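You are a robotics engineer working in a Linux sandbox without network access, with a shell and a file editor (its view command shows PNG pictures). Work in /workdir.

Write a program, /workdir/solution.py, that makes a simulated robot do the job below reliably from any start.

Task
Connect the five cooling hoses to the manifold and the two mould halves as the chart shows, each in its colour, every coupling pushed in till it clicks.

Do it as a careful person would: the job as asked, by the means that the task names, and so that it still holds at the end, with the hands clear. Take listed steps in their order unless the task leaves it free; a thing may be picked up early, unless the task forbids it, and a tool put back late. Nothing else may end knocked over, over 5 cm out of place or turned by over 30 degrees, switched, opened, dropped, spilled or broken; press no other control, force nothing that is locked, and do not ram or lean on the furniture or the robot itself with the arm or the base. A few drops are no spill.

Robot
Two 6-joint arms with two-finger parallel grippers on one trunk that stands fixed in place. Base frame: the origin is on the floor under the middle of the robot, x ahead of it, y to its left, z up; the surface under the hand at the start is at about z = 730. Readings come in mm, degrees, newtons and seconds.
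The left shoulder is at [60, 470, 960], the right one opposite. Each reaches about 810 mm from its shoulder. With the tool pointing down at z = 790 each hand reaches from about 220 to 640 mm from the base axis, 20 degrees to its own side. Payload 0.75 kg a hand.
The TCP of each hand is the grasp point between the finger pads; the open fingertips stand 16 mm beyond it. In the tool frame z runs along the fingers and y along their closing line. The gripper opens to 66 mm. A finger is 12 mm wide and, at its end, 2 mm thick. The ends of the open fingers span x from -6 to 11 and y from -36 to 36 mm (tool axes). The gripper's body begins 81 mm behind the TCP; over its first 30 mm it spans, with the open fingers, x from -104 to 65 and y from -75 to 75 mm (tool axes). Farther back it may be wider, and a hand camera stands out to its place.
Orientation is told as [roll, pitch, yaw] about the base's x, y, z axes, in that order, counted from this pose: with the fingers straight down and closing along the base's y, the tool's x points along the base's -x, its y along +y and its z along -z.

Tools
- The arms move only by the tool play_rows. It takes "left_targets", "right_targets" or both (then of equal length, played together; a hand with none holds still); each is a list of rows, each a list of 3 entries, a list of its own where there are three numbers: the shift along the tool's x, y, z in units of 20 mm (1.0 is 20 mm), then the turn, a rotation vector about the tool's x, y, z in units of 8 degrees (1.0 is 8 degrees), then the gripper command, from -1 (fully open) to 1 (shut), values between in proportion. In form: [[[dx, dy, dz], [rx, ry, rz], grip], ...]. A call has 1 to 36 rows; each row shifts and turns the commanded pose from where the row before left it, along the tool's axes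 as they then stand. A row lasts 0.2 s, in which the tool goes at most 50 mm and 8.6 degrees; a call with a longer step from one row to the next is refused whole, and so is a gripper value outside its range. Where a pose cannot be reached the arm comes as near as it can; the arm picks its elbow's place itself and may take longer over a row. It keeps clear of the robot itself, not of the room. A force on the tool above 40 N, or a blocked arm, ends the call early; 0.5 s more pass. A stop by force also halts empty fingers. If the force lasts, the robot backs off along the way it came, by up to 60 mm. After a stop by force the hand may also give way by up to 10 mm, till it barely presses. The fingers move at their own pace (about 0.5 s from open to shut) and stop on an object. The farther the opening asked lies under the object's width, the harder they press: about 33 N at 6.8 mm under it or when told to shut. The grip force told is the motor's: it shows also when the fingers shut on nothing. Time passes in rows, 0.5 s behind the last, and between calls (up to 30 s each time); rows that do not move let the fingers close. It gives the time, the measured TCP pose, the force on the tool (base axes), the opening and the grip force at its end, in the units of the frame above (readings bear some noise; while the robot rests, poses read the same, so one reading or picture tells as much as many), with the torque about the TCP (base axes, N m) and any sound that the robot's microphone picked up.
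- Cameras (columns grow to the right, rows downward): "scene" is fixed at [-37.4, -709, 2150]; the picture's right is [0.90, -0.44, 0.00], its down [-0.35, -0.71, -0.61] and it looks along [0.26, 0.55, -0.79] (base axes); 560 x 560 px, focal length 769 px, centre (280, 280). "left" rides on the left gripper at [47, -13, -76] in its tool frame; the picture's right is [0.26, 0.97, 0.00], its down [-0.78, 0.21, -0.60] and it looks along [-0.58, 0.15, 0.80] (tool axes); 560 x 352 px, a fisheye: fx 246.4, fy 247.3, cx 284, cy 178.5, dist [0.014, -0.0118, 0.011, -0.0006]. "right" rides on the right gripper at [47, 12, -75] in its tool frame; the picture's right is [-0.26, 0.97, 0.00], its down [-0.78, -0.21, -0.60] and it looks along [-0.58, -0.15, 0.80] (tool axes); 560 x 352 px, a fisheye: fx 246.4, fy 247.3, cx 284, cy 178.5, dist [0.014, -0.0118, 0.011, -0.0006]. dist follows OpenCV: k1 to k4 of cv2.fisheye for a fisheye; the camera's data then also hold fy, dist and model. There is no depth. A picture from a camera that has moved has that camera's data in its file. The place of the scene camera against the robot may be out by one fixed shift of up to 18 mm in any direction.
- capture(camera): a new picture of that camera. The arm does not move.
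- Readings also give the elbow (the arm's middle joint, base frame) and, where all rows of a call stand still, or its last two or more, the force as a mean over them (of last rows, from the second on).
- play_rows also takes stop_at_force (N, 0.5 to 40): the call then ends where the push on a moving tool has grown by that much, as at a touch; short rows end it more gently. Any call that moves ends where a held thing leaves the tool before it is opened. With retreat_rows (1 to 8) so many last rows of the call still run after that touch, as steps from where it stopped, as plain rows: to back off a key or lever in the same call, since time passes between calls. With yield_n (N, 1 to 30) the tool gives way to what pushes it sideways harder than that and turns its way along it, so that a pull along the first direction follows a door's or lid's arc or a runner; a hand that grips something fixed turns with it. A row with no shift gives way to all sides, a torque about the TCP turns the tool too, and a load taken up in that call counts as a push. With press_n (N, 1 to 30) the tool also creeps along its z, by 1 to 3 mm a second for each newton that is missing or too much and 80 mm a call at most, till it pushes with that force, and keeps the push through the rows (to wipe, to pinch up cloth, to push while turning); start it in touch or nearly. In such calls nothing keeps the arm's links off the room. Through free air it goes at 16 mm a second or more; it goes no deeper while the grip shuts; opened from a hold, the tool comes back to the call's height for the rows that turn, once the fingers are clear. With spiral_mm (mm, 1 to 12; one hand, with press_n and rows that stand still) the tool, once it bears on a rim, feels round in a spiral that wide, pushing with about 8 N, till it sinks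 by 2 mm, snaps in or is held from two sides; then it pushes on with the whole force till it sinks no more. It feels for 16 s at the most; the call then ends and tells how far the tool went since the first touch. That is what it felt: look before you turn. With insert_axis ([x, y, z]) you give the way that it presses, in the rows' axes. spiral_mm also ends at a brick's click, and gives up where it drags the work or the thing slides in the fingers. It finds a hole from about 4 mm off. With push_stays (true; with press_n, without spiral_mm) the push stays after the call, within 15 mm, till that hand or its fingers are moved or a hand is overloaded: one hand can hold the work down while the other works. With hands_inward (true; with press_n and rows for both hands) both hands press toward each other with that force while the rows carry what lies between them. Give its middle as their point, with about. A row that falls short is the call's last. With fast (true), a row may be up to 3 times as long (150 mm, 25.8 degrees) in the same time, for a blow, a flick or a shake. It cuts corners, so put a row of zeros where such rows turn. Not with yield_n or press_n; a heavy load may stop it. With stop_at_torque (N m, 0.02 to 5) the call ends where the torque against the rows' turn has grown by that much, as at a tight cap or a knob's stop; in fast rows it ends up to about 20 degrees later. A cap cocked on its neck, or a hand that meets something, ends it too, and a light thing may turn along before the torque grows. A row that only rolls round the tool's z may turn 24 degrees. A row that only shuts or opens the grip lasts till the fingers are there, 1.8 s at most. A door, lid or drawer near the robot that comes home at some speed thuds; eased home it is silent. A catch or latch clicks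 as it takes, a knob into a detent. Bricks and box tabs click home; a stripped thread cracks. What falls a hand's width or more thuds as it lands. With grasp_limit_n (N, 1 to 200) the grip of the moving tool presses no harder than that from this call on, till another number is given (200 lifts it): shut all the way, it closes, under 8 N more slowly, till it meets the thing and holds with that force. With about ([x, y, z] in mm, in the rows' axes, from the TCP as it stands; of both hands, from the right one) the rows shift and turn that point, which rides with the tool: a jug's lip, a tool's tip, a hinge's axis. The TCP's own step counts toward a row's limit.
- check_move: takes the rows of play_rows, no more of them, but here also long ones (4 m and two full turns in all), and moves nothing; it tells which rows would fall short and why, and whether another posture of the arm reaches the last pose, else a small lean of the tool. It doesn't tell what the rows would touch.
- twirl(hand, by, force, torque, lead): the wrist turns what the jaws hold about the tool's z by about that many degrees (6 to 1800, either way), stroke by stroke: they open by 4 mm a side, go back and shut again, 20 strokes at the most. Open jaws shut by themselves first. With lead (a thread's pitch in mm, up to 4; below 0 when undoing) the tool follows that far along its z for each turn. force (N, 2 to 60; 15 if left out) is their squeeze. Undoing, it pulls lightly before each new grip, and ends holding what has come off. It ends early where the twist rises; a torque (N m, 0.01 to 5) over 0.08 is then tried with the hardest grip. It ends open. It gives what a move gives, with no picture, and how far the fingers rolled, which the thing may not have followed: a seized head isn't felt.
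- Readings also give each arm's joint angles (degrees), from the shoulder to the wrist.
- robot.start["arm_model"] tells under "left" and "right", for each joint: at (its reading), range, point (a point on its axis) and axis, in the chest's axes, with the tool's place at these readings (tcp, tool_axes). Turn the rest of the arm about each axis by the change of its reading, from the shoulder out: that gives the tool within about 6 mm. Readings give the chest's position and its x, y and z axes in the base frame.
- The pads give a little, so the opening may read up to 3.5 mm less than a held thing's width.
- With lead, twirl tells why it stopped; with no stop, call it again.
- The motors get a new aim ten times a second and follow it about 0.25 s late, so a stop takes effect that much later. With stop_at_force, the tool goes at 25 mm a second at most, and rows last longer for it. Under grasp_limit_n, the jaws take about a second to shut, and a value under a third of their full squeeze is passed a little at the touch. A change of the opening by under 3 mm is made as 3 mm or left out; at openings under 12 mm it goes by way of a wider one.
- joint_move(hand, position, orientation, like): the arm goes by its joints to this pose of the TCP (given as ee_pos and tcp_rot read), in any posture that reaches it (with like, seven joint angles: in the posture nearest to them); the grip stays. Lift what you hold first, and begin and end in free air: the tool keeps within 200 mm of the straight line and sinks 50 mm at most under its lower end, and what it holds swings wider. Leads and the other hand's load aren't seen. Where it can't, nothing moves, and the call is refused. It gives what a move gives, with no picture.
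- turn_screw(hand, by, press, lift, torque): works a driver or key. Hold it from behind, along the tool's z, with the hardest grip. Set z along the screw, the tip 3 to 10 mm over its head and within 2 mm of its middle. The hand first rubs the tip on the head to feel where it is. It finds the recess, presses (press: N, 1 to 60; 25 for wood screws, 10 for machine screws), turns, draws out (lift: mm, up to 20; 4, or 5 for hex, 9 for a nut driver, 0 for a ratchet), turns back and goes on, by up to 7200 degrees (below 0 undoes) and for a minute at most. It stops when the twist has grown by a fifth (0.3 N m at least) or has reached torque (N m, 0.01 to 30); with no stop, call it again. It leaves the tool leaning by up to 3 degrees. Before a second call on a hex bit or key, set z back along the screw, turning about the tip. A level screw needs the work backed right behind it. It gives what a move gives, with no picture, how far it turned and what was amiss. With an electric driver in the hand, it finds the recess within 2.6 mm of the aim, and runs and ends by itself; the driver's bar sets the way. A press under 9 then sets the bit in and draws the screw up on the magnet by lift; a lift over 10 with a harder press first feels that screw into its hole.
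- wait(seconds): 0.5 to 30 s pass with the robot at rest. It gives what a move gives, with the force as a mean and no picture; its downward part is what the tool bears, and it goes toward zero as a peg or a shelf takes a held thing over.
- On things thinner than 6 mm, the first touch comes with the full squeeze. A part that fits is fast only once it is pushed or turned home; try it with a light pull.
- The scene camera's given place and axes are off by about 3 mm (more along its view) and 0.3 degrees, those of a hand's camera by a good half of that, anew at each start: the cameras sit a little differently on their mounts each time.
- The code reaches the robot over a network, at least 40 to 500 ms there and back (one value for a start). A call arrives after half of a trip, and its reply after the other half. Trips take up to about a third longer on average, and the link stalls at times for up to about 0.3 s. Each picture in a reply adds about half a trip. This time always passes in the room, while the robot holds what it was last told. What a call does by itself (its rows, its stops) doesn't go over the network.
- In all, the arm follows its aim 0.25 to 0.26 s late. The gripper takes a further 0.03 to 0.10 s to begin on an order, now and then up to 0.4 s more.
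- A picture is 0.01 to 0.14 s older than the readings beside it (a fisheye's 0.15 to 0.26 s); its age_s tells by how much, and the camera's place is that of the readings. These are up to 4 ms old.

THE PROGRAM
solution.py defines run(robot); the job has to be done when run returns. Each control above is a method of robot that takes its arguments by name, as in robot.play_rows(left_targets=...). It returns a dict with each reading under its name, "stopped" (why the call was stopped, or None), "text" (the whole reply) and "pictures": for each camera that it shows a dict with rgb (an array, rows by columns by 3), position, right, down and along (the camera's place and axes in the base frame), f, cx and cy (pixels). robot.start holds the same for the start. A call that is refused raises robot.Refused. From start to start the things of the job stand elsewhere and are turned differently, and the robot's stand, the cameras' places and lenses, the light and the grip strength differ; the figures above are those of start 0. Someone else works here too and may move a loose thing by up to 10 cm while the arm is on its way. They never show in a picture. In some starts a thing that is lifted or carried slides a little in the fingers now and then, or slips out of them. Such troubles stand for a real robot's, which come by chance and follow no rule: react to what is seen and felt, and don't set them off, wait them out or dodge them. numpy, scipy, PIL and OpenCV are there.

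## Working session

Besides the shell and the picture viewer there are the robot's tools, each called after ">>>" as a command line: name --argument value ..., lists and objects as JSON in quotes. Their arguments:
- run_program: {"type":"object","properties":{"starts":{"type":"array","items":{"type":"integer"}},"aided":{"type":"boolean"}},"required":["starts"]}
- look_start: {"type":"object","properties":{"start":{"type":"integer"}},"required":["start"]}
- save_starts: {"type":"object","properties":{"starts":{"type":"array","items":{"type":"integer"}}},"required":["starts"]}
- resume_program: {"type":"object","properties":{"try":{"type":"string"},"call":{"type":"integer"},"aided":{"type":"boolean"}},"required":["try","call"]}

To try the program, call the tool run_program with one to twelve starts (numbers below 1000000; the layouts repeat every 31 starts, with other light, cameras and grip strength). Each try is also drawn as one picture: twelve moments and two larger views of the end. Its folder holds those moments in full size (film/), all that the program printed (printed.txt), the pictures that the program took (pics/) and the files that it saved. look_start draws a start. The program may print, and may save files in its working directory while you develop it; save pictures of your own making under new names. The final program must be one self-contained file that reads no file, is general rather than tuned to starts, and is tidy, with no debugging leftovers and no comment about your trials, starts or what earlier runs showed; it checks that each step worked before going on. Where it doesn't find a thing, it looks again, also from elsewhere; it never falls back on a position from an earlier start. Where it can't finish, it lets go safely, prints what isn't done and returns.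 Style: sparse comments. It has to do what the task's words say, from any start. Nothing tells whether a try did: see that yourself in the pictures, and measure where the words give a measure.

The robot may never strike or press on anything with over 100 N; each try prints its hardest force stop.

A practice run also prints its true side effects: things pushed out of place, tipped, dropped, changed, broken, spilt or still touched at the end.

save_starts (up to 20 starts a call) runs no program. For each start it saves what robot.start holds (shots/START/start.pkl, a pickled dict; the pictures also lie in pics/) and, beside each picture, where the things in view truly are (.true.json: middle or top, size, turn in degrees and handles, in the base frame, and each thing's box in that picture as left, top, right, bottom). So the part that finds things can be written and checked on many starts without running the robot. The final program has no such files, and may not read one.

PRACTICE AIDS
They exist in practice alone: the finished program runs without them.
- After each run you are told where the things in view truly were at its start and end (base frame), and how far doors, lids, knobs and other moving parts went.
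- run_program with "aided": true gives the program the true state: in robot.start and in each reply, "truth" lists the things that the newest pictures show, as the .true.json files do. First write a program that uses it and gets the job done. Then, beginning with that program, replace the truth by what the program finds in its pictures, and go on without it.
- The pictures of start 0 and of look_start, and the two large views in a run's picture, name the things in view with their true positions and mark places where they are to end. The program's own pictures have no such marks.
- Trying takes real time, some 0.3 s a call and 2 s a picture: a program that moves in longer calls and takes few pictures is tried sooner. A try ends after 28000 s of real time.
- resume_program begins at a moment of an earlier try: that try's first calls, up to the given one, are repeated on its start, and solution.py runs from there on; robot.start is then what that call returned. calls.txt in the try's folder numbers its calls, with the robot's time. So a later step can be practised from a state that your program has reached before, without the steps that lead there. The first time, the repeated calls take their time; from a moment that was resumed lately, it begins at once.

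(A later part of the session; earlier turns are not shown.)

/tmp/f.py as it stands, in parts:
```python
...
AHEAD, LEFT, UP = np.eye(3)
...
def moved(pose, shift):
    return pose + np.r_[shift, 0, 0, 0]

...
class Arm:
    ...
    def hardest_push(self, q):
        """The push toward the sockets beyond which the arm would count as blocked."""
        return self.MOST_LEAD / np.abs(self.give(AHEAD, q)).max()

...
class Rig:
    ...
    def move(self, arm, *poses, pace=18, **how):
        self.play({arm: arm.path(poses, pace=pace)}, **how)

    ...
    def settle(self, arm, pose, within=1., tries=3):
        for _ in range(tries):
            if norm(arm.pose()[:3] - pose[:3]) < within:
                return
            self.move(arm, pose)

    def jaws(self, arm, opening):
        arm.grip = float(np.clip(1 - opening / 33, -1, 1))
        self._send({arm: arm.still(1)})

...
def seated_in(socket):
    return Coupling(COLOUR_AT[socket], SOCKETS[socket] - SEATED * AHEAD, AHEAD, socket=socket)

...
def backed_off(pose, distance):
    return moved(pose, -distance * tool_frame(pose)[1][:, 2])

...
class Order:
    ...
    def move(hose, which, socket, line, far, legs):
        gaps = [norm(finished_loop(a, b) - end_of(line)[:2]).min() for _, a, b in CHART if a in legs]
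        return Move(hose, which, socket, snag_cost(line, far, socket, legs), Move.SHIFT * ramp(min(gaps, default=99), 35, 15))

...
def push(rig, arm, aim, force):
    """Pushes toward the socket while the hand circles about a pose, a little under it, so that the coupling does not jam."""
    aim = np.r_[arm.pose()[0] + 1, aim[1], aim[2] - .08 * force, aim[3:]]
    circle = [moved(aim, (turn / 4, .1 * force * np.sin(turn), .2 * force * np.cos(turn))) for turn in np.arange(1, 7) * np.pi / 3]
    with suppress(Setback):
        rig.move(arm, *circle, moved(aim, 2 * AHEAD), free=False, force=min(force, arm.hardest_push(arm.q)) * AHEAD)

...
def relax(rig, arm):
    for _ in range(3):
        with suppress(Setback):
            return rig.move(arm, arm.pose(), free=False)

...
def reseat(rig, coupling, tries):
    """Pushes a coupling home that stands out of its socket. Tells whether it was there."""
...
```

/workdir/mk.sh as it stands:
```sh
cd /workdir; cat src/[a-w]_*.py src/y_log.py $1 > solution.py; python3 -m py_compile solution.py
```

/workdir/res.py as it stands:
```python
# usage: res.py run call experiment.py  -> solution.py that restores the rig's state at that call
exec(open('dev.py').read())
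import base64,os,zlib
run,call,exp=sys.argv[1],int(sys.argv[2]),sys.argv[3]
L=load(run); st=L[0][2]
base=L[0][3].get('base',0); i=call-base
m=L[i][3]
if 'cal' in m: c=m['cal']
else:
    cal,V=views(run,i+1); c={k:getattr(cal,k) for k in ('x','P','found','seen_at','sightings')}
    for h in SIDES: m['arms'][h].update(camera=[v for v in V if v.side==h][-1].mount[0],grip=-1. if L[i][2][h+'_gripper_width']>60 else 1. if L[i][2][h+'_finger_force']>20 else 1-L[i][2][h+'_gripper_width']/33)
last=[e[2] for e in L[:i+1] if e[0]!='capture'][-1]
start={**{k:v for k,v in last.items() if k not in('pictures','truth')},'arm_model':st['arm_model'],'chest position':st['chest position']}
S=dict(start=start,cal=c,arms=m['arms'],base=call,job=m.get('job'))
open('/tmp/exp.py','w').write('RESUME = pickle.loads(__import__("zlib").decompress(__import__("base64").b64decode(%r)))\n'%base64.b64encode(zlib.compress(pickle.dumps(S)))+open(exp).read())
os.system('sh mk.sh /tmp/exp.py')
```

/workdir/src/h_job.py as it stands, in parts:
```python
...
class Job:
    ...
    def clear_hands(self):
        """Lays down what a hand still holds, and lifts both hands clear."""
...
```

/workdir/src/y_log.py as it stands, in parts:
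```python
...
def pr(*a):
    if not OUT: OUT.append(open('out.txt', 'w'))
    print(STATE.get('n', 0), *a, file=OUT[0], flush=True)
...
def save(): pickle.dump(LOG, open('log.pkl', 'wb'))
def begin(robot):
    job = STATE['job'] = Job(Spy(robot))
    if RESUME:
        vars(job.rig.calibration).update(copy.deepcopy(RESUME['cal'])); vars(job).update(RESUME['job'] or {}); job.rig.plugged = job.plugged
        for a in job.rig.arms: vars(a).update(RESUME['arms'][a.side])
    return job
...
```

```bash
cd /workdir && cat src/d_arm.py && sed -n 1,120p src/a_geo.py
```

```text
# ---------------------------------------------------------------- moving the arms

class Setback(Exception):
    """A step did not work and has to be planned anew."""


class Arm:
    """One arm. Its aim leads the joints by their friction, their sag and any wanted push."""
    FRICTION = np.radians([.22, .52, .28, .06, .04, .08])
    STIFFNESS = np.array([100, 250, 230, 40, 130, 35.])
    MOST_LEAD = np.radians(6.6)

    def __init__(self, side, calibration, reply):
        self.side, self.calibration, self.chain = side, calibration, calibration.chains[side]
        self.grip, self.laden = -1., False
        self.camera, self.farther = None, 0.
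        self.read(reply)
        self.aim, self.sag, self.lean = self.q, np.zeros(6), np.zeros(6)

    def read(self, reply):
        axes = Rotation.from_euler('xyz', reply[self.side + '_tcp_rot'], degrees=True).as_matrix() @ TOOL_DOWN
        self.told = np.array(reply[self.side + '_ee_pos'], float), axes
        coarse = np.radians(np.array(reply[self.side + '_joint angles'])[JOINTS])
        fine = self.chain.ik(*self.told, coarse)
        self.q = fine if np.abs(fine - coarse).max() < .005 else coarse
        self.opening = reply[self.side + '_gripper_width']
        self.force = np.array(reply[self.side + '_contact_force'])

    def pose(self):
        return pose_of(*self.calibration.tool(self.side, self.q))

    def joints(self, pose, like=None):
        """The joint readings at which the tool truly has this pose."""
        p, R = self.calibration.to_base(*tool_frame(pose))
        q = self.chain.ik(p, R, like)
        return q - self.calibration.offsets(self.side, q)

    def spare_reach(self, pose):
        return self.chain.spare_reach(*self.calibration.to_base(*tool_frame(pose)))

    def path(self, poses, start=None, q=None, pace=18):
        """Joints along straight lines through the poses."""
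        q = self.q if q is None else q
        if start is None:
            start = self.pose()
            start[3] = poses[0][3] + wrap(start[3] - poses[0][3])
        path = []
        for a, b in zip([start, *poses], poses):
            for t in np.linspace(0, 1, int(max(norm(b[:3] - a[:3]) / pace, np.abs(b - a)[3:].max() / 5)) + 2)[1:]:
                q = self.joints(a + t * (b - a), q)
                path.append(q)
        return path

    def give(self, force, q):
        """How far the joints yield to a force with which the held point pushes."""
        p, R, axes, points = self.chain.frames(q)
        return cross(axes, p + R @ HELD_POINT - points) @ force / 1000 / self.STIFFNESS

    def hardest_push(self, q):
        """The push toward the sockets beyond which the arm would count as blocked."""
        return self.MOST_LEAD / np.abs(self.give(AHEAD, q)).max()

    def rows(self, path, force):
        rows, last, give = [], self.q, self.give(force, self.q)
        for q in path:
            goal = np.clip(q, *self.chain.limits)
            going = np.abs(goal - last) > np.radians(.04)
            self.lean = np.where(going, np.sign(goal - last), self.lean)
            last = np.where(going, goal, last)
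            rows += self._rows_to(goal + self.sag + self.lean * self.FRICTION + give)
        return rows

    def _rows_to(self, aim):
        (a, A), (b, B) = self.chain.fk(self.aim), self.chain.fk(aim)
        turn = np.degrees(rotvec(A.T @ B))
        if norm(b - a) > 42 or norm(turn) > 8 or np.abs(aim - self.aim).max() > np.radians(12):
            return self._rows_to((self.aim + aim) / 2) + self._rows_to(aim)
        self.aim = aim
        return [[((b - a) @ A / 20).tolist(), (turn / 8).tolist(), self.grip]]

    def still(self, count):
        return [[[0, 0, 0], [0, 0, 0], self.grip]] * count

    def learn_sag(self):
        self.sag = np.clip(self.aim - self.q - self.lean * self.FRICTION, -.15, .15)


class Rig:
    """The robot with both arms and their cameras."""

    def __init__(self, robot):
        self.robot = robot
        chest = np.array(robot.start['chest position'])
        self.calibration = Calibration({side: Chain(robot.start['arm_model'][side], chest) for side in SIDES})
        self.arms = [Arm(side, self.calibration, robot.start) for side in SIDES]
        self.clicked = False
        self.plugged = set()

    def other(self, arm):
        return self.arms[arm is self.arms[0]]

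    def _listen(self, reply):
        self.clicked |= any(sound in str(reply.get('heard')) for sound in ('snap', 'click'))

    def _send(self, rows):
        length = max(map(len, rows.values()))
        rows = {arm.side + '_targets': own + arm.still(length - len(own)) for arm, own in rows.items()}
        for first in range(0, length, 36):
            try:
                reply = self.robot.play_rows(**{name: own[first:first + 36] for name, own in rows.items()})
                stopped = reply['stopped']
            except self.robot.Refused as refusal:
                reply, stopped = self.robot.wait(seconds=.5), str(refusal)
            self._listen(reply)
            for arm in self.arms:
                arm.read(reply)
                if stopped and arm.side + '_targets' in rows:
                    arm.aim = arm.q
            if stopped:
                raise Setback(stopped)

    def play(self, paths, force=np.zeros(3), free=True, rest=1):
        """Plays paths of joints for one arm or both; free says that nothing is being touched."""
        self._send({arm: arm.rows(path, force) + arm.still(rest) for arm, path in paths.items()})
        for arm in paths if free else ():
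            arm.learn_sag()

    def move(self, arm, *poses, pace=18, **how):
        self.play({arm: arm.path(poses, pace=pace)}, **how)

    def swing(self, poses):
        """Takes hands to poses by the joints' shortest way, high over the table."""
        self.play({arm: list(np.linspace(arm.q, arm.joints(pose), 3)[1:]) for arm, pose in poses.items()}, rest=2)

    def settle(self, arm, pose, within=1., tries=3):
        for _ in range(tries):
            if norm(arm.pose()[:3] - pose[:3]) < within:
                return
            self.move(arm, pose)

    def jaws(self, arm, opening):
        arm.grip = float(np.clip(1 - opening / 33, -1, 1))
        self._send({arm: arm.still(1)})

    def look(self, arm):
        reply = self.robot.capture(camera=arm.side)
        self._listen(reply)
        view = View(reply['pictures'][arm.side], arm.told, arm.opening)
        arm.camera = view.mount[0]
        view.sockets = self.calibration.observe(view, arm.side, arm.q, self.plugged)
        return view.mind_blocks()

"""Connects the five cooling hoses of the cup mould as its chart shows.

Lengths are in mm. Unless told otherwise, places are in the mould's frame: the origin is on the
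table under socket A, x runs into the sockets, y to the left along their row and z up.
"""
from collections import Counter
from contextlib import suppress
from dataclasses import dataclass, replace
from functools import lru_cache
from itertools import combinations, islice, product

import cv2
import numpy as np
from scipy import ndimage as ndi
from scipy.spatial import cKDTree
from scipy.spatial.transform import Rotation

SIDES = ('left', 'right')
AHEAD, LEFT, UP = np.eye(3)
TOOL_DOWN = np.diag([-1., 1., -1.])
JOINTS = [0, 1, 3, 4, 5, 6]
TABLE_HEIGHT = 730.

CHART = (('blue', 'A', '1'), ('red', 'B', '3'), ('blue', '2', 'C'), ('red', '4', 'F'), ('yellow', 'D', 'E'))
COLOUR_AT = {socket: colour for colour, *sockets in CHART for socket in sockets}
COLOURS = ('red', 'blue', 'yellow')
BRASS = COLOURS.index('yellow')
HOSE_LENGTH = {'red': 420., 'blue': 420., 'yellow': 250.}
HOSE_RADIUS = 4.
SLEEVE_RADIUS = 8.
HALF_COUPLING = 24.
SEATED = 12.
LATCH_DEPTH = 14.

SOCKET_HEIGHT = 46.
RING_RADIUS = 10.
MOUTH = np.array([-1., 0., -.4])
SOCKETS = {name: np.array([0., -along, SOCKET_HEIGHT])
           for name, along in zip('AB1234CDEF', (0, 44, 146, 190, 234, 278, 368, 412, 456, 500))}
SOCKET_PAINT = ['grey'] * 2 + ['blue'] * 2 + ['red'] * 2 + ['grey'] * 4
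BLOCKS = (('grey', (1, -87, 0), (106, 43, 86)), ('blue', (1, -212, 0), (60, -113, 86)),
          ('red', (1, -311, 0), (60, -212, 86)), ('grey', (1, -530, 0), (106, -338, 86)),
          ('grey', (35, -500, 86), (100, -368, 122)))
KEEP_OUT = (((-300, -1000, 0), (300, -685, 55)), ((135, -700, 0), (300, 100, 400)))
ROBOT_STAND = (-500, -1000, 0), (175, 1000, 838)
TABLE_EDGE = -263.
TABLE_TOP = (-255, -660), (0, 165)
LAY_DOWN = (-225, -600), (-60, 110)
TRAVEL_HEIGHT = 175.
CARRY_HEIGHT = 85.

# Poses of the left and the right hand: x, y, z, yaw, pitch, roll.
PARKED = {'left': np.array([-220, 110, 215, 0, 0, 0.]), 'right': np.array([-220, -800, 215, 0, 0, 0.])}
SURVEY_STOPS = np.array([[(-237, -125, 185, -20, 10, 10), (-238, -470, 185, 32, 27, 0)],
                         [(-96, -20, 185, -5, -25, -15), (-236, -378, 185, 0, 27, 5)],
                         [(-60, -105, 185, -10, 0, -18), (-95, -475, 185, -5, -25, 20)],
                         [(-238, -190, 185, -20, 20, 0), (-104, -570, 185, 20, -26, 0)]], float)
CHECK_STOPS = [(side, sockets, np.array([-5, y, 135, 0, 0, 0.]))
               for side, sockets, y in (('left', 'AB1', -60), ('left', '1234', -200), ('right', 'CDEF', -445))]

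# Sections of a finger: tool z, half width along x, inner and outer face beyond the half opening.
FINGER = np.array([(20, 6, 0, 2), (0, 13, 1, 7), (-20, 19, 2, 15), (-35, 24, 3, 21),
                   (-50, 27, 4, 24), (-62, 22, 4, 24), (-77, 21, 4, 24)], float)
FINGER_TIP = FINGER[0, 0]
HELD_POINT = np.array([0., 0., 14.])


# ---------------------------------------------------------------- geometry

def norm(v):
    return np.linalg.norm(v, axis=-1)


def unit(v):
    return v / (norm(v)[..., None] + 1e-12)


def cross(a, b):
    return np.stack([a[..., 1] * b[..., 2] - a[..., 2] * b[..., 1],
                     a[..., 2] * b[..., 0] - a[..., 0] * b[..., 2],
                     a[..., 0] * b[..., 1] - a[..., 1] * b[..., 0]], -1)


def rot(w):
    return cv2.Rodrigues(np.asarray(w, float))[0]


def rotvec(R):
    return Rotation.from_matrix(R).as_rotvec()


def heading(yaw, rise=0.):
    yaw, rise = np.broadcast_arrays(np.radians(yaw), np.radians(rise))
    return np.stack([np.cos(yaw) * np.cos(rise), np.sin(yaw) * np.cos(rise), np.sin(rise)], -1)


def yaw_of(v):
    return np.degrees(np.arctan2(v[..., 1], v[..., 0]))


def rise_of(v):
    return np.degrees(np.arcsin(np.clip(unit(v)[..., 2], -1, 1)))


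def wrap(degrees):
    return (degrees + 180) % 360 - 180


def ramp(v, low, high):
    return np.clip((v - low) / (high - low), 0, 1)


def curve(a, from_a, b, from_b, count):
    """Points of a smooth curve from a to b that leaves each along a given vector."""
    t = np.linspace(0, 1, count)[:, None]
    return (1 - t) ** 2 * (a * (1 + 2 * t) + 3 * t * from_a) + t ** 2 * (b * (3 - 2 * t) + 3 * (1 - t) * from_b)


def box_distance(points, low, high):
    outside = np.maximum(np.subtract(low, points), points - np.asarray(high))
```

```bash
cd /workdir && sed -n 120,210p src/a_geo.py; sed -n 130,343p src/e_see.py
```

```text
    outside = np.maximum(np.subtract(low, points), points - np.asarray(high))
    return norm(np.maximum(outside, 0)) + np.minimum(outside.max(-1), 0)


def block_distance(points):
    return np.min([box_distance(points, low, high) for _, low, high in BLOCKS], 0)


def finger_points(opening, sections=FINGER):
    """Outline points in the tool frame, by finger and section."""
    return np.array([[[(x, side * (opening / 2 + y), z) for x in np.linspace(-half, half, 5) for y in (inner, outer)]
                      for z, half, inner, outer in sections] for side in (-1, 1)])


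def tool_frame(pose):
    """The TCP's place and axes for a pose: x, y, z of the held point, then yaw, pitch and roll."""
    yaw, pitch, roll = np.radians(pose[3:])
    R = rot(UP * yaw) @ rot(AHEAD * roll) @ rot(-LEFT * pitch) @ TOOL_DOWN
    return pose[:3] - R @ HELD_POINT, R


def pose_of(p, R):
    yaw, roll, nod = Rotation.from_matrix(R @ TOOL_DOWN).as_euler('ZXY', degrees=True)
    return np.r_[p + R @ HELD_POINT, yaw, -nod, roll]


def moved(pose, shift):
    return pose + np.r_[shift, 0, 0, 0]


class Chain:
    """Kinematics of one arm in the base frame, from the robot's own description."""

    def __init__(self, model, chest):
        self.at = np.radians(np.array(model['at'])[JOINTS])
        self.limits = np.radians(np.array(model['range'])[JOINTS].T + [[1], [-1]])
        self.points = np.array(model['point'])[JOINTS] + chest
        self.axes = unit(np.array(model['axis'])[JOINTS])
        self.p = np.array(model['tcp']) + chest
        self.R = Rotation.from_matrix(np.array(model['tool_axes']).T).as_matrix()
        self.shoulder, elbow, wrist = self.points[[1, 2, 4]]
        links, forward = np.array([elbow - self.shoulder, wrist - elbow]), cross(self.axes[1], UP)
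        lifts = np.arctan2(links[:, 2], links @ forward)
        self.links = norm(links)
        self.wrist = (wrist - self.p) @ self.R
        self.arm_at = np.array([np.radians(yaw_of(forward)) * self.axes[0, 2], -lifts[0], lifts[0] - lifts[1]])
        basis = np.array([self.axes[3], self.axes[4], cross(self.axes[3], self.axes[4])]).T
        self.basis = Rotation.from_matrix(basis).as_matrix()
        self.wrist_at = np.arctan2(-self.axes[5] @ self.basis[:, 2], self.axes[5] @ self.basis[:, 0])

    def frames(self, q):
        R, t, axes, points = np.eye(3), np.zeros(3), [], []
        for a, c, turn in zip(self.axes, self.points, q - self.at):
            axes.append(R @ a)
            points.append(R @ c + t)
            Ri = rot(a * turn)
            t = t + R @ (c - Ri @ c)
            R = R @ Ri
        return R @ self.p + t, R @ self.R, np.array(axes), np.array(points)

    def fk(self, q):
        return self.frames(q)[:2]

    def _arm_angles(self, d):
        upper, fore = self.links
        reach = np.clip(norm(d), 100, upper + fore - 3)
        lift = np.arctan2(d[2], np.hypot(*d[:2])) + np.arccos((upper ** 2 + reach ** 2 - fore ** 2) / (2 * upper * reach))
        bend = np.arccos((reach ** 2 - upper ** 2 - fore ** 2) / (2 * upper * fore))
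        return np.array([np.arctan2(d[1], d[0]) * self.axes[0, 2], -lift, bend])

    def spare_reach(self, p, R):
        return sum(self.links) - norm(p + R @ self.wrist - self.shoulder)

    def ik(self, p, R, like=None):
        """Joints for a pose, or as near as the arm reaches, with the wrist nearest to like."""
        turns = self._arm_angles(p + R @ self.wrist - self.shoulder) - self.arm_at
        upper = rot(self.axes[0] * turns[0]) @ rot(self.axes[1] * (turns[1] + turns[2]))
        M = self.basis.T @ upper.T @ R @ self.R.T @ self.basis @ rot(LEFT * self.wrist_at)
        wrist = np.array([np.arctan2(M[1, 0], -M[2, 0]), np.arccos(np.clip(M[0, 0], -1, 1)), np.arctan2(M[0, 1], M[0, 2])])
        both = self.at[3:] + [wrist, wrist * [1, -1, 1] + [np.pi, 0, np.pi]] - LEFT * self.wrist_at
        near = np.zeros(3) if like is None else like[3:]
        both = near + (both - near + np.pi) % (2 * np.pi) - np.pi
        return np.r_[self.at[:3] + turns, both[np.abs(both - near)[:, 0].argmin()]]

    def well_within_limits(self, q):
        return np.minimum(q - self.limits[0], self.limits[1] - q).min() > np.radians(4)

    def _in_sight(self, free, seen):
        return np.maximum(free, ramp(seen.max(1), .7, 1))

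    def _colours(self, covers):
        tip = covers[0] ** 2 * self.weight
        return np.vstack([(tip @ self.seen + self.colours[0]) / (tip.sum() + 1), self.colours[1:]])


class SeatedFit(CouplingFit):
    """The same for a coupling in a socket, leaving out the pixels of the socket's ring."""
    POWERS = (0, 1, 1, 1, 0)

    def __init__(self, views, guess):
        super().__init__(views, guess, blur=.6)
        on_face = self.origins - self.rays * self.origins[:, :1] / self.rays[:, :1]
        self.weight = self.weight * (norm(on_face - SOCKETS[guess.socket]) > RING_RADIUS + 3)
        self.bloom = .35 * (guess.colour == 'yellow')


# ---------------------------------------------------------------- the hoses on the table

@dataclass(eq=False)
class Hose:
    """A hose's line runs from its first end to its second. Ends that are not seen are missing."""
    colour: str
    ends: list
    line: np.ndarray
    sure: bool = True

    def fine_line(self):
        return ndi.zoom(self.line, (3, 1), order=1)

    def distance(self):
        """How far from the sockets' face the hose lies."""
        return -self.line[:, 0].mean()

    def lies_on(self, other):
        gaps, nearest = cKDTree(other.fine_line()[:, :2]).query(self.fine_line()[:, :2])
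        crossing = np.abs(np.arange(len(gaps)) - gaps.argmin()) < 8
        return gaps.min() < 6 and np.mean(self.fine_line()[crossing, 2] - other.fine_line()[nearest[crossing], 2]) > 0

    def loose_ends(self):
        return [end for end in self.ends if not end.socket]

    def sockets(self):
        return [end.socket for end in self.ends if end.socket]

    def end(self, which):
        return self.ends[which] if which < len(self.ends) else None

    def line_from(self, which):
        return self.line[::-1] if which else self.line


class Survey:
    """Several pictures fused into a grid that tells how likely each colour is at each place."""
    LOW, STEP, SHAPE = np.array([-312, -730, 4]), np.array([3, 3, 4]), (130, 315, 27)
    STRIDE = 10.

    def __init__(self, views):
        self.views = views
        first_layer = np.moveaxis(np.indices(self.SHAPE[1:]), 0, -1) @ np.diag(self.STEP)[1:] + self.LOW
        shifts = np.outer(np.arange(self.SHAPE[0]) * self.STEP[0], AHEAD)
        total, weight = np.zeros((2, *self.SHAPE, 3), np.float32)
        for view in views:
            loose = view.maps * view.plain
            known = view.free[..., None] * view.plain * (1 - .8 * np.minimum(loose.sum(2, keepdims=True) - loose, 1))
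            shown = view.maps * known
            for n, shift in enumerate(shifts):
                local = (first_layer + shift - view.p) @ view.R
                pixels, distance = view.pixels(local), norm(local)
                sight = (sample(view.depth, pixels) > distance - 4) * np.minimum(1, 260 / distance) ** 2
                total[n] += sample(shown, pixels) * sight[..., None]
                weight[n] += sample(known, pixels) * sight[..., None]
        self.grid = np.moveaxis((total + .08 * .3) / (weight + .08), -1, 0)
        self.grid[:, np.array([block_distance(first_layer + shift) < 0 for shift in shifts])] = 0

    def at(self, channel, points):
        index = (points - self.LOW) / self.STEP
        index[..., 2] = index[..., 2].clip(0, self.SHAPE[2] - 1)
        return ndi.map_coordinates(self.grid[channel], np.moveaxis(index, -1, 0), order=1, cval=.3)

    def couplings(self, colour):
        """Loose couplings of a colour, the best match first."""
        own = COLOURS.index(colour)
        places = np.argwhere(self.grid[own, :, :, 1:7] > .55) * self.STEP + self.LOW + 4 * UP
        places = places[box_distance(places, *KEEP_OUT[0]) > 0]
        axes = heading(np.arange(0, 180, 15))
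        sides = cross(UP, axes)

        def there(channel, s, t):
            return self.at(channel, places[:, None] + s * axes + t * sides)

        wide = np.minimum(there(own, 6, 6) + there(own, -6, 6), there(own, 6, -6) + there(own, -6, -6)) / 2
        ending = 1 - .7 * np.minimum(there(own, 32, 0), there(own, -32, 0))
        scores = wide * ending * np.sqrt((there(BRASS, 17, 0) + .05) * (there(BRASS, -17, 0) + .05))
        best, axes = scores.max(1) * (1 - places[:, 2] / 150), axes[scores.argmax(1)]
        found = []
        for _ in range(10 if len(places) else 0):
            n = best.argmax()
            if best[n] < .12:
                break
            fits = [CouplingFit(self.views, Coupling(colour, places[n], way * axes[n]), blur=1.5).solve([8, 8, 8], [20, 12])
                    for way in (1, -1)]
            fit = max(fits, key=lambda fit: fit.match)
            best[(norm(places[:, :2] - places[n, :2]) < 12) | (fit.match > .7) & (norm(places[:, :2] - fit.centre[:2]) < 14)] = 0
            found.append(fit)
        found.sort(key=lambda fit: -fit.match)
        return [fit for n, fit in enumerate(found)
                if fit.match > .25 and fit.centre[2] < 34 and not any(fit.echoes(better) for better in found[:n])]

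    def trace(self, start, others, claimed=None, share=1):
        """Follows a hose for its length from a coupling. Gives cost and line to each other coupling, and to None."""
        own, count = COLOURS.index(start.colour), round(share * HOSE_LENGTH[start.colour] / self.STRIDE)
        turns = np.array(list(product((0, -5, 5, -12, 12, -23, 23), (0, -8, 8, -20, 20))), float)
        bending = (turns ** 2).sum(1) / 350
        places = start.at(-HALF_COUPLING)[None]
        angles, costs = np.array([[yaw_of(-start.axis), rise_of(-start.axis)]]), np.zeros(1)
        lines = places[:, None]
        best = {}
        for step in range(1, count + 3):
            parent = np.repeat(np.arange(len(places)), len(turns))
            angles = (angles[:, None] + turns).reshape(-1, 2)
            ahead = places[parent] + self.STRIDE * heading(*angles.T)
            ahead[:, 2] = np.maximum(ahead[:, 2], HOSE_RADIUS)
            moves = ahead - places[parent]
            angles[:, 1] = rise_of(moves)
            there = (self.at(own, ahead) + self.at(own, ahead - moves / 2)) / 2
            if claimed:
                there = np.minimum(there, .15 + ramp(claimed.query(ahead, distance_upper_bound=10)[0], 5, 10))
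            height = np.minimum(ahead[:, 2], 40) / 300 + 3 * ramp(ahead[:, 2], 105, 125)
            costs = (costs[:, None] + bending).ravel() - 1.5 * np.log(.03 + .97 * there) + height
            order = np.argsort(costs)[:6000]
            cells = np.round(np.c_[ahead[order] / [2.5, 2.5, 4], angles[order] / [10, 16]]).astype(np.int64)
            keep = order[np.sort(np.unique(cells @ (1000 ** np.arange(5)), return_index=True)[1])[:500]]
            places, angles, costs = ahead[keep], angles[keep], costs[keep]
            lines = np.concatenate([lines[parent[keep]], places[:, None]], 1)
            if step == count:
                best[None] = costs[0], lines[0]
            for other in others if step >= count - 2 else ():
                gap = other.at(-HALF_COUPLING) - places
                along = gap @ other.axis
                astray = norm(gap - along[:, None] * other.axis)
                excess = (step - count) * self.STRIDE + along
                total = (costs * count / step + (astray / 3) ** 2 + (along / 8) ** 2 + (excess / 7) ** 2
                         + 15 * (1 - heading(*angles.T) @ other.axis))
                if total.min() < best.get(other, [np.inf])[0]:
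                    best[other] = total.min(), lines[total.argmin()]
        return best

    @staticmethod
    def joined(a, b, there, back):
        """The cost of a hose between two couplings, and that hose. Where both traces lose it, its middle is bridged."""
        (cost_a, from_a), (cost_b, from_b) = there[None], back[None]
        n = len(from_a) // 4
        bridge = curve(from_a[n], from_a[n] - from_a[0], from_b[n], from_b[n] - from_b[0], len(from_a) - 2 * n)
        bridging = max(cost_a, cost_b) + 60 + max(norm(bridge[0] - bridge[-1]) - Survey.STRIDE * len(bridge), 0)
        options = there[b], (back[a][0], back[a][1][::-1]), (bridging, np.vstack([from_a[:n], bridge, from_b[:n][::-1]]))
        cost, line = min(options, key=lambda option: option[0])
        return cost, Hose(a.colour, [a, b], line)

    def strays(self, colour, known):
        """A hose that shows no coupling, if the known ones leave a stretch of its colour over."""
        own = COLOURS.index(colour)
        claimed = cKDTree(np.vstack([hose.fine_line() for hose in known] + [self.LOW]) * [1, 1, 0])
        places = np.argwhere(self.grid[own, :, :, :18] > .8) * self.STEP + self.LOW
        places = places[(box_distance(places[:, :2], *TABLE_TOP) < -10) & (claimed.query(places * [1, 1, 0])[0] > 20)]
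        if len(places) < 100:
            return []
        densest = places[cKDTree(places).query_ball_point(places, 50, return_length=True).argmax()]
        near = places[norm(places - densest) < 25]
        axis = heading(yaw_of(np.linalg.eigh(np.cov(near[:, :2].T))[1][:, 1]))
        there, back = (self.trace(Coupling(colour, near.mean(0) + HALF_COUPLING * way, way), [], share=.6)[None][1] for way in (axis, -axis))
        there, back = (half[:1 + np.argmax(np.cumsum(self.at(own, half.copy()) - .5))] for half in (there, back))
        line = np.vstack([there[::-1], back[1:]])
        if np.sum(claimed.query(line * [1, 1, 0])[0] > 10) < max(12, .6 * len(line)):
            return []
        return [Hose(colour, [], line if line[0, 0] > line[-1, 0] else line[::-1], False)]

    def hoses(self, colour, plugged, earlier):
        """The hoses of a colour: the pairing of couplings that their lines and the earlier hoses bear out best."""
        hoses, ends, count = [], [], 0
        for _, *sockets in (link for link in CHART if link[0] == colour):
            seated = [seated_in(socket) for socket in sockets if socket in plugged]
            if len(seated) == 2:
                hoses.append(self.joined(*seated, *(self.trace(a, [b]) for a, b in (seated, seated[::-1])))[1])
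            else:
                ends, count = ends + seated, count + 1
        if not count:
            return hoses
        ends += self.couplings(colour)[:2 * count + 1 - len(ends)]
        traces = {end: self.trace(end, [other for other in ends if other is not end]) for end in ends}
        before = [end for hose in earlier for end in hose.loose_ends() if end.colour == colour]
        unmoved = {end for end in ends if any(end.is_near(old, 10, 20) for old in before)}
        costs = {Hose(colour, [end], traces[end][None][1]): traces[end][None][0] + 8 for end in ends}
        for a, b in combinations(ends, 2):
            if not b.socket:
                cost, hose = self.joined(a, b, traces[a], traces[b])
                costs[hose] = cost - 6 * ({a, b} <= unmoved)
        options = []
        for choice in (choice for n in range(count + 1) for choice in combinations(costs, n)):
            used = [end for hose in choice for end in hose.ends]
            if len(set(used)) == len(used):
                unused = sum(500 if end.socket else 30 * end.match + 100 * end.match ** 6 for end in ends if end not in used)
                options.append((sum(map(costs.get, choice)) + unused + 16 * (count - len(choice)), choice))
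        options.sort(key=lambda option: option[0])
        pr('  margins', colour, [round(o[0]) for o in options[:3]])
        hoses += options[0][1]
        for hose in options[0][1]:
            hose.sure = all(hose in choice for cost, choice in options if cost < options[0][0] + 5)
            twins = [other.fine_line() for other in hoses if other is not hose and len(other.ends) > 1]
            if len(hose.ends) < 2 and twins:
                hose.line = self.trace(hose.ends[0], [], cKDTree(twins[0]))[None][1]
        return hoses + (self.strays(colour, hoses) if len(options[0][1]) < count else [])
```

```bash
cd /workdir && time python3 t4.py 037_start110:3 037_start110:5 037_start110:7 2>&1 | tail -60; ls tries 2>/dev/null | tail -30; ls
```

```text
== 037_start110:3
  margins red [39, 174, 194]
  margins blue [25, 62, 65]
   red True [-82.9 -48.    9.1] 73 m1.06 [-235.6 -486.5   16.2] -112 m1.01 
   red True [-139.1   42.7    8.8] 73 m1.06 [-156.3 -414.7    9.3] -79 m1.04 
   blue True [-179.9  117.1    8.6] 86 m1.05 [-234.1 -339.1   14. ] -98 m0.69 
   blue True [-192.9 -578.    13.8] -90 m1.05 [-190.5 -114.2   10.1] 86 m0.70 
  option red 1 F -156 snags 0.0 cover 0.0 sequel 15.1 None
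  option blue 1 C -203 snags 0.0 cover 0.0 sequel 15.5 left 1.8
  option red 1 F -172 snags 0.0 cover 6.0 sequel 12.1 left 11.3
  option red 0 B -172 snags 0.0 cover 0.0 sequel 18.3 left 1.2
  option blue 1 A -193 snags 0.0 cover 0.0 sequel 18.0 left 11.0
  option blue 1 2 -193 snags 0.0 cover 0.0 sequel 18.0 left 10.7
  option red 0 B -156 snags 0.0 cover 0.0 sequel 24.5 left 1.2
  option blue 0 C -193 snags 0.0 cover 0.0 sequel 24.3 left 5.2
PLUG red F left [-157.2 -410.5   10.2  -79.5   21.5    7. ] 30.0 
time 2.3
== 037_start110:5
  margins red [38, 178, 214]
  margins blue [10, 186, 187]
   red True [-138.7   42.8    8.9] 73 m1.06 [-156.4 -414.9   10.3] -79 m1.06 
   red True [-82.8 -48.8   9.5] 73 m1.06 [-235.3 -486.6   15. ] -112 m1.04 
   blue True [-197.3 -114.8    9.5] 90 m1.05 [-196.7 -578.2   12.9] -91 m1.05 
  option blue 0 A -194 snags 0.0 cover 0.0 sequel 15.2 left 1.5
  option red 1 F -170 snags 0.0 cover 6.0 sequel 12.9 left 12.7
  option red 1 F -156 snags 0.0 cover 0.0 sequel 23.7 None
  option red 0 B -156 snags 0.0 cover 0.0 sequel 24.2 left 1.2
  option red 0 B -170 snags 0.0 cover 0.0 sequel 26.3 left 1.2
  option blue 1 1 -194 snags 0.0 cover 0.0 sequel 31.4 False
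  option red 0 4 -170 snags 2.3 cover 0.0 sequel 30.9 False
  option red 1 3 -170 snags 6.8 cover 6.0 sequel 28.7 left 4.1
PLUG blue A left [-197.4 -118.7    9.2   89.7   21.     0. ] 30.0 
time 2.0
== 037_start110:7
  margins red [36, 157, 214]
   red True [-138.9   43.8    9.1] 75 m1.06 [-159.1 -413.6   10.4] -79 m1.06 
   red True [-89.5 -47.   10.2] 67 m1.06 [-241.5 -484.7   14.7] -107 m1.06 
  option red 1 F -170 snags 0.0 cover 5.4 sequel 4.0 left 10.0
  option red 0 B -173 snags 0.0 cover 0.0 sequel 11.4 left 1.2
  option red 0 B -170 snags 3.0 cover 0.0 sequel 13.2 left 1.2
  option red 1 F -173 snags 0.0 cover 0.0 sequel 18.1 None
  option red 1 3 -170 snags 6.2 cover 5.4 sequel 18.5 left 1.5
  option red 1 3 -173 snags 0.0 cover 0.0 sequel 32.4 False
  option red 0 4 -170 snags 16.1 cover 0.0 sequel 22.0 False
  option red 0 4 -173 snags 18.5 cover 0.0 sequel 38.8 False
PLUG red F left [-160.1 -409.4   11.3  -78.9   20.     7. ] 30.0 
time 1.7
__pycache__
dev.py
e1.py
e6.sh
ed.py
ev.sh
final.sh
lay.py
lint.py
m1.py
mk.sh
mkres.py
mont.py
old
pics
pics.py
rebuild.py
res.py
runs
sh.sh
shot.py
shots
solution.py
src
st.py
st10.py
st11.py
st12.py
st13.py
st14.py
st15.py
st16.py
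st17.py
st18.py
st19.py
st2.py
st20.py
st3.py
st4.py
st5.py
st6.py
st7.py
st8.py
st9.py
start0
t1.py
t10.py
t11.py
t12.py
t13.py
t14.py
t15.py
t16.py
t17.py
t18.py
t19.py
t2.py
t22.py
t23.py
t24.py
t25.py
t26.py
t3.py
t4.py
t5.py
t6.py
t7.py
t8.py
t9.py
tops.py
v
real	0m28.999s
user	0m29.015s
sys	0m0.500s
```

View /workdir/v/a.png

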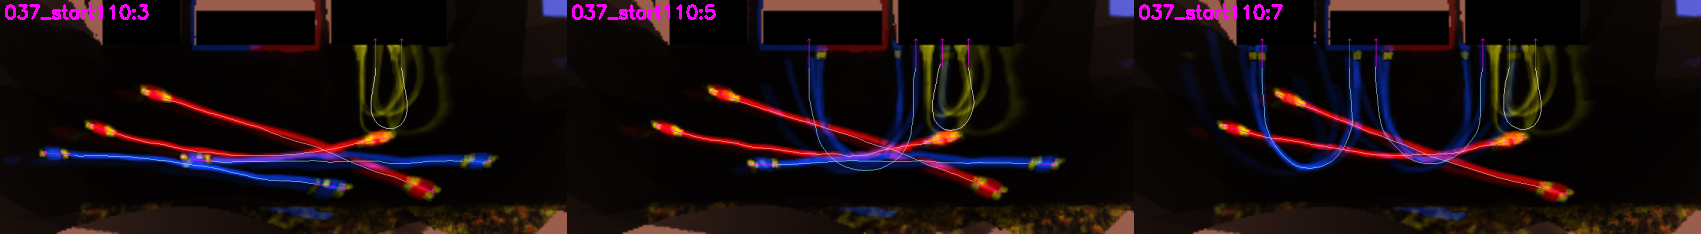

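```bash
cd /workdir && nproc && free -g && cat src/y_log.py && cat t5.py && ls runs | tr '\n' ' ' && cat st20.py | head -50
```

```text
2
               total        used        free      shared  buff/cache   available
Mem:               3           0           2           0           1           3
Swap:              0           0           0
# ---- development only
import pickle, sys, time, traceback, copy
np.set_printoptions(linewidth=200, suppress=True, precision=1)
LOG = []; OUT = []; STATE = {}; RESUME = None
def pr(*a):
    if not OUT: OUT.append(open('out.txt', 'w'))
    print(STATE.get('n', 0), *a, file=OUT[0], flush=True)
class Spy:
    def __init__(s, robot):
        s.r = robot; s.start = {**RESUME['start'], **robot.start} if RESUME else robot.start; s.Refused = robot.Refused
        STATE['n'] = RESUME['base'] if RESUME else 0
        LOG.append(('start', {}, s.start, dict(base=STATE['n'], cal=RESUME and RESUME['cal'])))
    def __getattr__(s, name):
        def f(**k):
            o = getattr(s.r, name)(**k); STATE['n'] += 1
            job = STATE['job']; rig = job.rig
            if 'truth' in o and name == 'capture': STATE['truth'] = o['truth']
            o2 = dict(o); o2.pop('text', None)
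            if name == 'capture':
                o2['pictures'] = {c: {**d, 'rgb': cv2.imencode('.png', d['rgb'])[1]} for c, d in o['pictures'].items()}
            elif o['stopped'] or o.get('heard'): pr('   **', o['stopped'], o.get('heard'))
            STATE['reply'] = o if name != 'capture' else STATE.get('reply')
            LOG.append((name, k if name == 'capture' else {n: len(v) if isinstance(v, list) else v for n, v in k.items()}, o2,
                        dict(tag=STATE.get('tag'), cal=copy.deepcopy({n: v for n, v in vars(rig.calibration).items() if n != 'chains'}), job=dict(plugged=copy.copy(job.plugged), vain_rounds=job.vain_rounds),
                             arms={a.side: dict(lean=a.lean, aim=a.aim, sag=a.sag, grip=a.grip, laden=a.laden, camera=a.camera, farther=a.farther) for a in rig.arms})))
            if STATE['n'] % 100 == 0: save()
            return o
        return f
def save(): pickle.dump(LOG, open('log.pkl', 'wb'))
def begin(robot):
    job = STATE['job'] = Job(Spy(robot))
    if RESUME:
        vars(job.rig.calibration).update(copy.deepcopy(RESUME['cal'])); vars(job).update(RESUME['job'] or {}); job.rig.plugged = job.plugged
        for a in job.rig.arms: vars(a).update(RESUME['arms'][a.side])
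    return job
def truth_near(p):
    cal = STATE['job'].rig.calibration
    T = [((np.array(t['centre']) - cal.x[:3]) @ rot(UP * cal.x[3]), t['tilt'], t['centre']) for t in STATE.get('truth') or [] if t['name'].endswith('coupling')]
    if T:
        t = min(T, key=lambda t: norm(t[0] - p)); return 'TRUE %s tilt %s' % (t[0] - p, t[1])
    return ''
def tag(name):
    STATE['k'] = STATE.get('k', 0) + (name == 'survey'); STATE['tag'] = '%s_%d' % (name, STATE['k'])
    return 'cpu %.0f' % time.process_time()
def show(job, sv):
    pr('survey', STATE['k'], 'cpu %.0f' % time.process_time())
    for h in job.hoses:
        if len(h.sockets()) < 2: pr('  ', h.colour, h.sure, *['%s %.0f m%.2f' % (e.socket or e.centre, yaw_of(e.axis), e.match) for e in h.ends], h.line[-1] if len(h.ends) < 2 else '')
    out = []
    for c, *ss in CHART:
        for s in ss:
            if s in job.plugged:
                f = SeatedFit(sv.views, seated_in(s)).solve([3, 3, 3], [2, 2]); out.append('%s %s %.2f' % (s, f.centre - SOCKETS[s], f.match))
    if out: pr('   seated', *out)
    g = np.moveaxis(sv.grid[..., :2].max(-1), 0, -1); k = 3
    im = np.clip(g @ np.array([[0, 0, 255], [255, 60, 0], [0, 255, 255]], np.float32), 0, 255).astype(np.uint8)
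    im = cv2.resize(im[::-1, ::-1], None, fx=k, fy=k)
    px = lambda p: np.int32((np.array(sv.SHAPE[:2]) - .5 - (p[..., :2] - sv.LOW[:2]) / 3) * k)[..., ::-1]
    for h in job.hoses:
        cv2.polylines(im, [px(h.line)], False, dict(red=(180, 180, 255), blue=(255, 220, 150), yellow=(255, 255, 255))[h.colour], 2 if len(h.sockets()) == 2 else 1)
        for a in h.ends: cv2.arrowedLine(im, tuple(px(a.at(-24))), tuple(px(a.at(24))), (255, 0, 255), 2)
    cv2.imwrite('top%02d.png' % STATE['k'], im)
exec(open('dev.py').read())
import re
def rawlog(run): return pickle.load(open('runs/'+run+'/log.pkl','rb'))
def view_at(L,i):
    """View of log entry i, placed with the calibration that the run had after it."""
    st=L[0][2]; cal=Calibration({h:Chain(st['arm_model'][h],np.array(st['chest position'])) for h in SIDES})
    vars(cal).update(L[min(i+1,len(L)-1)][3]['cal'])
    j=i
    while L[j][0]=='capture': j-=1
    side=L[i][1]['camera']; a=Arm(side,cal,L[j][2]); d=dict(L[i][2]['pictures'][side]); d['rgb']=cv2.imdecode(d['rgb'],1)
    v=View(d,a.told,a.opening); v.rgb=d['rgb']; v.side=side; v.truth=L[i][2].get('truth'); v.cal=cal; v.arm=a
    return cal.place(v,side,a.q).mind_blocks()
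if __name__=='__main__':
  D=[]
  for run in sys.argv[1:]:
    L=rawlog(run); base=L[0][3]['base']; colour='red'; socket='B'
    for l in open('runs/%s/out.txt'%run):
        w=l.split()
        if len(w)>2 and w[1]=='PLUG': colour,socket=w[2],w[3]
        if len(w)>2 and w[1]=='held':
            n=[float(x) for x in re.findall(r'-?\d+\.?\d*',l)]; i=int(w[0])-base
            j=i
            while L[j][0]=='capture': j-=1
            D.append(dict(run=run,call=int(w[0]),colour=colour,socket=socket,taken=np.array(n[4:7]),pitch=round(n[8]),L=[(L[0][0],L[0][1],{k:v for k,v in L[0][2].items() if k!='pictures'},L[0][3]),L[j],L[i],(0,0,0,L[min(i+1,len(L)-1)][3])]))
    print(run,len(D))
  pickle.dump(D,open('/tmp/held.pkl','wb'))
003_start1 004_start3 004_start4 004_start7 005_start1 006_start1 007_start1 008_start1 009_start4 010_start1 011_start0 011_start22 011_start7 012_start22 012_start7 013_start1 013_start7 014_start1 015_start0 015_start15 015_start22 015_start7 016_start7 017_start7 018_start7 019_start1 019_start7 020_start0 020_start24 021_start0 022_start0 023_start0 024_start0 025_start0 026_start0 027_start45 027_start46 027_start53 027_start62 028_start41 028_start46 028_start47 028_start60 029_start46 029_start50 029_start54 029_start67 029_start68 029_start69 030_start33 030_start42 030_start44 030_start50 030_start54 030_start68 031_start32 031_start33 031_start34 031_start52 031_start55 031_start59 032_start55 033_start35 033_start39 033_start40 033_start43 033_start48 033_start49 034_start48 035_start51 035_start56 035_start57 035_start58 035_start61 035_start79 036_start63 036_start64 036_start65 036_start66 036_start70 036_start71 036_start72 036_start73 036_start74 036_start75 036_start76 036_start77 037_start100 037_start101 037_start102 037_start103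 037_start104 037_start105 037_start106 037_start107 037_start108 037_start109 037_start110 037_start111 039_start105 040_start105 exec(open('/workdir/t5.py').read().split("if __name__")[0])
A=[];P=[]
for run in sys.argv[1:]:
    L=rawlog(run); st=L[0][2]; cal=Calibration({h:Chain(st['arm_model'][h],np.array(st['chest position'])) for h in SIDES})
    pushes={int(l.split()[0]) for l in open('runs/%s/out.txt'%run) if l.split()[1:2]==['push']}
    for h in SIDES:
        a=Arm(h,cal,st)
        for i,(n,k,o,m) in enumerate(L[1:]):
            if n!='play_rows' or h+'_targets' not in k or o['stopped']: continue
            if i+1+L[0][3]['base'] not in pushes: continue
            a.read(o); s=m['arms'][h]; lead=s['aim']-a.q-s['sag']
            p,R,axes,pts=a.chain.frames(a.q); tau=-cross(axes,p-pts)@a.force/1000-axes@np.array(o[h+'_ft_torque'])
            A.append(np.r_[lead,tau,s['lean']])
A=np.array(A); print(len(A)); np.set_printoptions(precision=3)
for j in range(6):
    X=np.c_[A[:,j],np.ones(len(A))]; c=np.linalg.lstsq(X,A[:,6+j],rcond=None)[0]; print(j,'k %.0f off %.2f'%tuple(c),'res %.2f'%np.std(X@c-A[:,6+j]),'lead sd %.2f deg'%np.degrees(A[:,j].std()),'mean %.2f'%np.degrees(A[:,j].mean()), 'inverse k %.0f'%(1/np.polyfit(A[:,6+j],A[:,j],1)[0]))
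```

```bash
cd /workdir && cat > src/z_s3.py <<'P'
def exp(rig, arm, rear, tries=3):
    pose = backed_off(moved(rear, -6 * AHEAD), -3)
    rig.jaws(arm, 23); rig.move(arm, pose, pace=6); rig.settle(arm, pose); rig.jaws(arm, 0)
    pr('ferrule', arm.opening, arm.pose() - pose)
    aim = moved(pose, (0, 0, 2))
    push(rig, arm, aim, 12); pr('push 12', arm.pose() - pose, arm.force)
    for force in (17, 20, 23, 25, 27):
        f = min(force, arm.hardest_push(arm.q))
        for dy, dz, yaw in STATE['skews']:
            if rig.clicked: break
            with suppress(Setback):
                rig.move(arm, np.r_[arm.pose()[0] + 1, aim[1], aim[2] - .08 * force, aim[3] + yaw, aim[4:]], free=False, force=f * np.array([1 - abs(dy), dy, dz]) if dy > 0 else f * np.array([1, dy, dz]), rest=1)
            pr('push', force, dy, dz, yaw, arm.pose() - pose, arm.force, np.degrees(arm.aim - arm.q))
    relax(rig, arm)
    return True
push_from_behind = exp
def run(robot):
    job = begin(robot)
    for a in job.rig.arms: a.aim = a.q
    job.plugged.add('C')
    try:
        STATE.update(socket='C', skews=[(0, 0, 0), (0, 0, 3), (0, 0, -3), (.12, 0, 0), (-.12, 0, 0), (0, .15, 0), (0, -.15, 0), (0, 0, 0)])
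        c = seated_in('C'); c.centre[0] = -17; reseat(job.rig, c, 1); job.clear_hands()
    except Exception: pr(traceback.format_exc())
    finally: save()
P
python3 res.py 037_start105 593 src/z_s3.py; grep -E "push|ferrule|\*\*" runs/039_start105/out.txt | head -30; echo; cat runs/040_start105/out.txt | cut -c1-260 | head -30
```

```text
612 ferrule 5.6 [-0.8  2.3 -1.3 -0.1  0.2  0.4]
613 push 12 [-3.4  0.3  2.3] [-12.5   1.2  -0.5]
614 push 17 [-2.4 -2.1  1.6] [-23.3   9.9   2.3]
615 push 21 [-1.8 -1.5  0.7] [-22.5   6.1   2. ]
616 push 25 [-0.9 -1.6  0. ] [-28.7   9.9   2.3]
617    ** stopped in row 4 (left hand): the arm was blocked (hand on something outside); the commanded pose is now the measured one None
617 push 28 [-5.3 -3.9 -2.6] [-3.5  2.4  0.5]
624 ferrule 5.6 [-3.7 -0.5 -2.3 -0.1 -0.5  0.2]
625 push 12 [-2.2  1.3 -0.9] [-10.1  -1.2  -1.8]
626 push 17 [-1.9  1.7 -0.5] [-10.5  -4.6  -1.2]
627 push 21 [-1.5  1.6  0.4] [-25.4   8.6   0.2]
628 push 25 [-0.3  1.6 -0.3] [-25.6   7.7  -1.7]
629    ** None snap
629 push 28 [3.6 1.4 0.2] [-24.5   7.8  -2.5]

596 reseat C [-18.3   0.4   0. ] 1.0559198403371086 TRUE [ 6.1  0.7 -2.1] tilt 90
604 ferrule 5.6 [-1.3  1.  -1.8 -0.1 -0.2  0.3] TRUE [491.0, 6.0, 775.0] tilt 91
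605 push 12 [ 2.   0.3  2.4 -0.1  0.3  0.2] [-13.7   4.9   1.6]
606    ** stopped in row 2 (left hand): the arm was blocked (hand on something outside); the commanded pose is now the measured one None
607 shove 36 [-0.  -2.4  1.5 -1.4  0.7  0.9] [ 2.1 -4.  -0.2] [0. 0. 0. 0. 0. 0.] dt 1.3 TRUE [491.0, 4.0, 776.0] tilt 87
610 shove 27 [ 3.6  4.4 -3.6 -0.3  0.5  0.3] [-11.  -12.1  -4.2] [-7.1 -1.1 -0.7 -2.6 -0.9  1.1] dt 1.4 TRUE [491.0, 6.0, 774.0] tilt 94
613 shove 30 [-51.4   6.6  -9.2   0.2   0.2   0.7] [ 5.1 -7.  -3.7] [-7.5 -2.4  0.8 -4.1 -1.4  2.6] dt 1.2 TRUE [497.0, -39.0, 775.0] tilt 90
616 shove 33 [-94.7   6.1  -7.2   0.3  -0.4   0.2] [ 4.2 -6.  -4.3] [-7.4 -2.1  0.5 -6.5 -0.7  5.3] dt 1.0 TRUE [497.0, -39.0, 775.0] tilt 90
619 shove 36 [-113.    10.4   -5.3    1.8   -1.     0.4] [ 4.  -7.3 -4.7] [-6.9 -1.8  0.6 -8.  -0.8  6.7] dt 1.3 TRUE [497.0, -39.0, 775.0] tilt 90
622 press -22 [-121.1  -18.4  -20.6   -3.8   -5.3    1.6] [-4.6  6.9  1.1] [2.11, 6.09, 2.04] dt 3.0 nt angles: [61.6, 41.5, 0.0, 91.4, -4.0, 18.7, 63.1] / left_elbow: [176.1, 256.0, 1144.9] / right_ee_pos: [296.4, -432.4, 962.4] / right_tcp_rot: [-3.6, -1.9, 
625 press -30 [-58.8 -16.9 -25.3  -3.9  -6.4   1.5] [-5.1  7.   2.7] [-4.66, 5.47, 2.16] dt 2.9  angles: [54.7, 47.0, 0.0, 80.9, 5.6, 24.4, 48.2] / left_elbow: [209.8, 258.0, 1121.2] / right_ee_pos: [296.4, -432.4, 962.4] / right_tcp_rot: [-3.6, -1.9, 2.9] / r
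```

>>> resume_program --try "037_start105" --call 593 --aided true

```text
start 105: the program ran to its end; ended at 991 s after 24 calls; force stops 0; side effects: none; picture: runs/041_start105/film.png
truly, at the start (base frame, mm): blue hose middle [286.0, 180.0, 734.0]; blue hose coupling middle [300.0, 413.0, 738.0], turned 177.0 degrees; blue hose coupling middle [275.0, -54.0, 738.0], turned -3.0 degrees; blue hose middle [337.0, 67.0, 734.0]; blue hose coupling middle [317.0, 300.0, 738.0], turned -175.0 degrees; blue hose coupling middle [360.0, -166.0, 738.0], turned 5.0 degrees; red hose middle [405.0, 235.0, 735.0]; red hose coupling middle [434.0, 467.0, 738.0], turned 174.0 degrees; red hose coupling middle [374.0, 3.0, 738.0], turned -8.0 degrees; red hose middle [415.0, -5.0, 736.0]; red hose coupling middle [357.0, 221.0, 738.0], turned -145.0 degrees; red hose coupling middle [452.0, -236.0, 738.0], turned 6.0 degrees; yellow hose middle [451.0, 160.0, 735.0]; yellow hose coupling middle [449.0, 309.0, 738.0], turned 0.0 degrees; yellow hose coupling middle [452.0, 11.0, 738.0], turned -179.0 degrees; green riser block middle [320.0, -345.0, 755.0], turned -90.0 degrees
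truly, at the end (base frame, mm): blue hose middle [328.0, 116.0, 756.0]; blue hose coupling middle [260.0, 325.0, 738.0], turned -175.0 degrees; blue hose coupling middle [497.0, 5.0, 775.0], turned 91.0 degrees; blue hose middle [378.0, 295.0, 754.0]; blue hose coupling middle [497.0, 372.0, 775.0], turned 89.0 degrees; blue hose coupling middle [497.0, 226.0, 775.0], turned 94.0 degrees; red hose middle [384.0, 214.0, 761.0]; red hose coupling middle [497.0, 328.0, 775.0], turned -93.0 degrees; red hose coupling middle [496.0, 137.0, 776.0], turned 87.0 degrees; red hose middle [395.0, 14.0, 769.0]; red hose coupling middle [497.0, 95.0, 774.0], turned -93.0 degrees; red hose coupling middle [497.0, -126.0, 775.0], turned -92.0 degrees; yellow hose middle [414.0, -64.0, 766.0]; yellow hose coupling middle [497.0, -39.0, 775.0], turned 88.0 degrees; yellow hose coupling middle [496.0, -84.0, 775.0], turned 93.0 degrees; green riser block middle [320.0, -345.0, 755.0], turned -90.0 degrees
```

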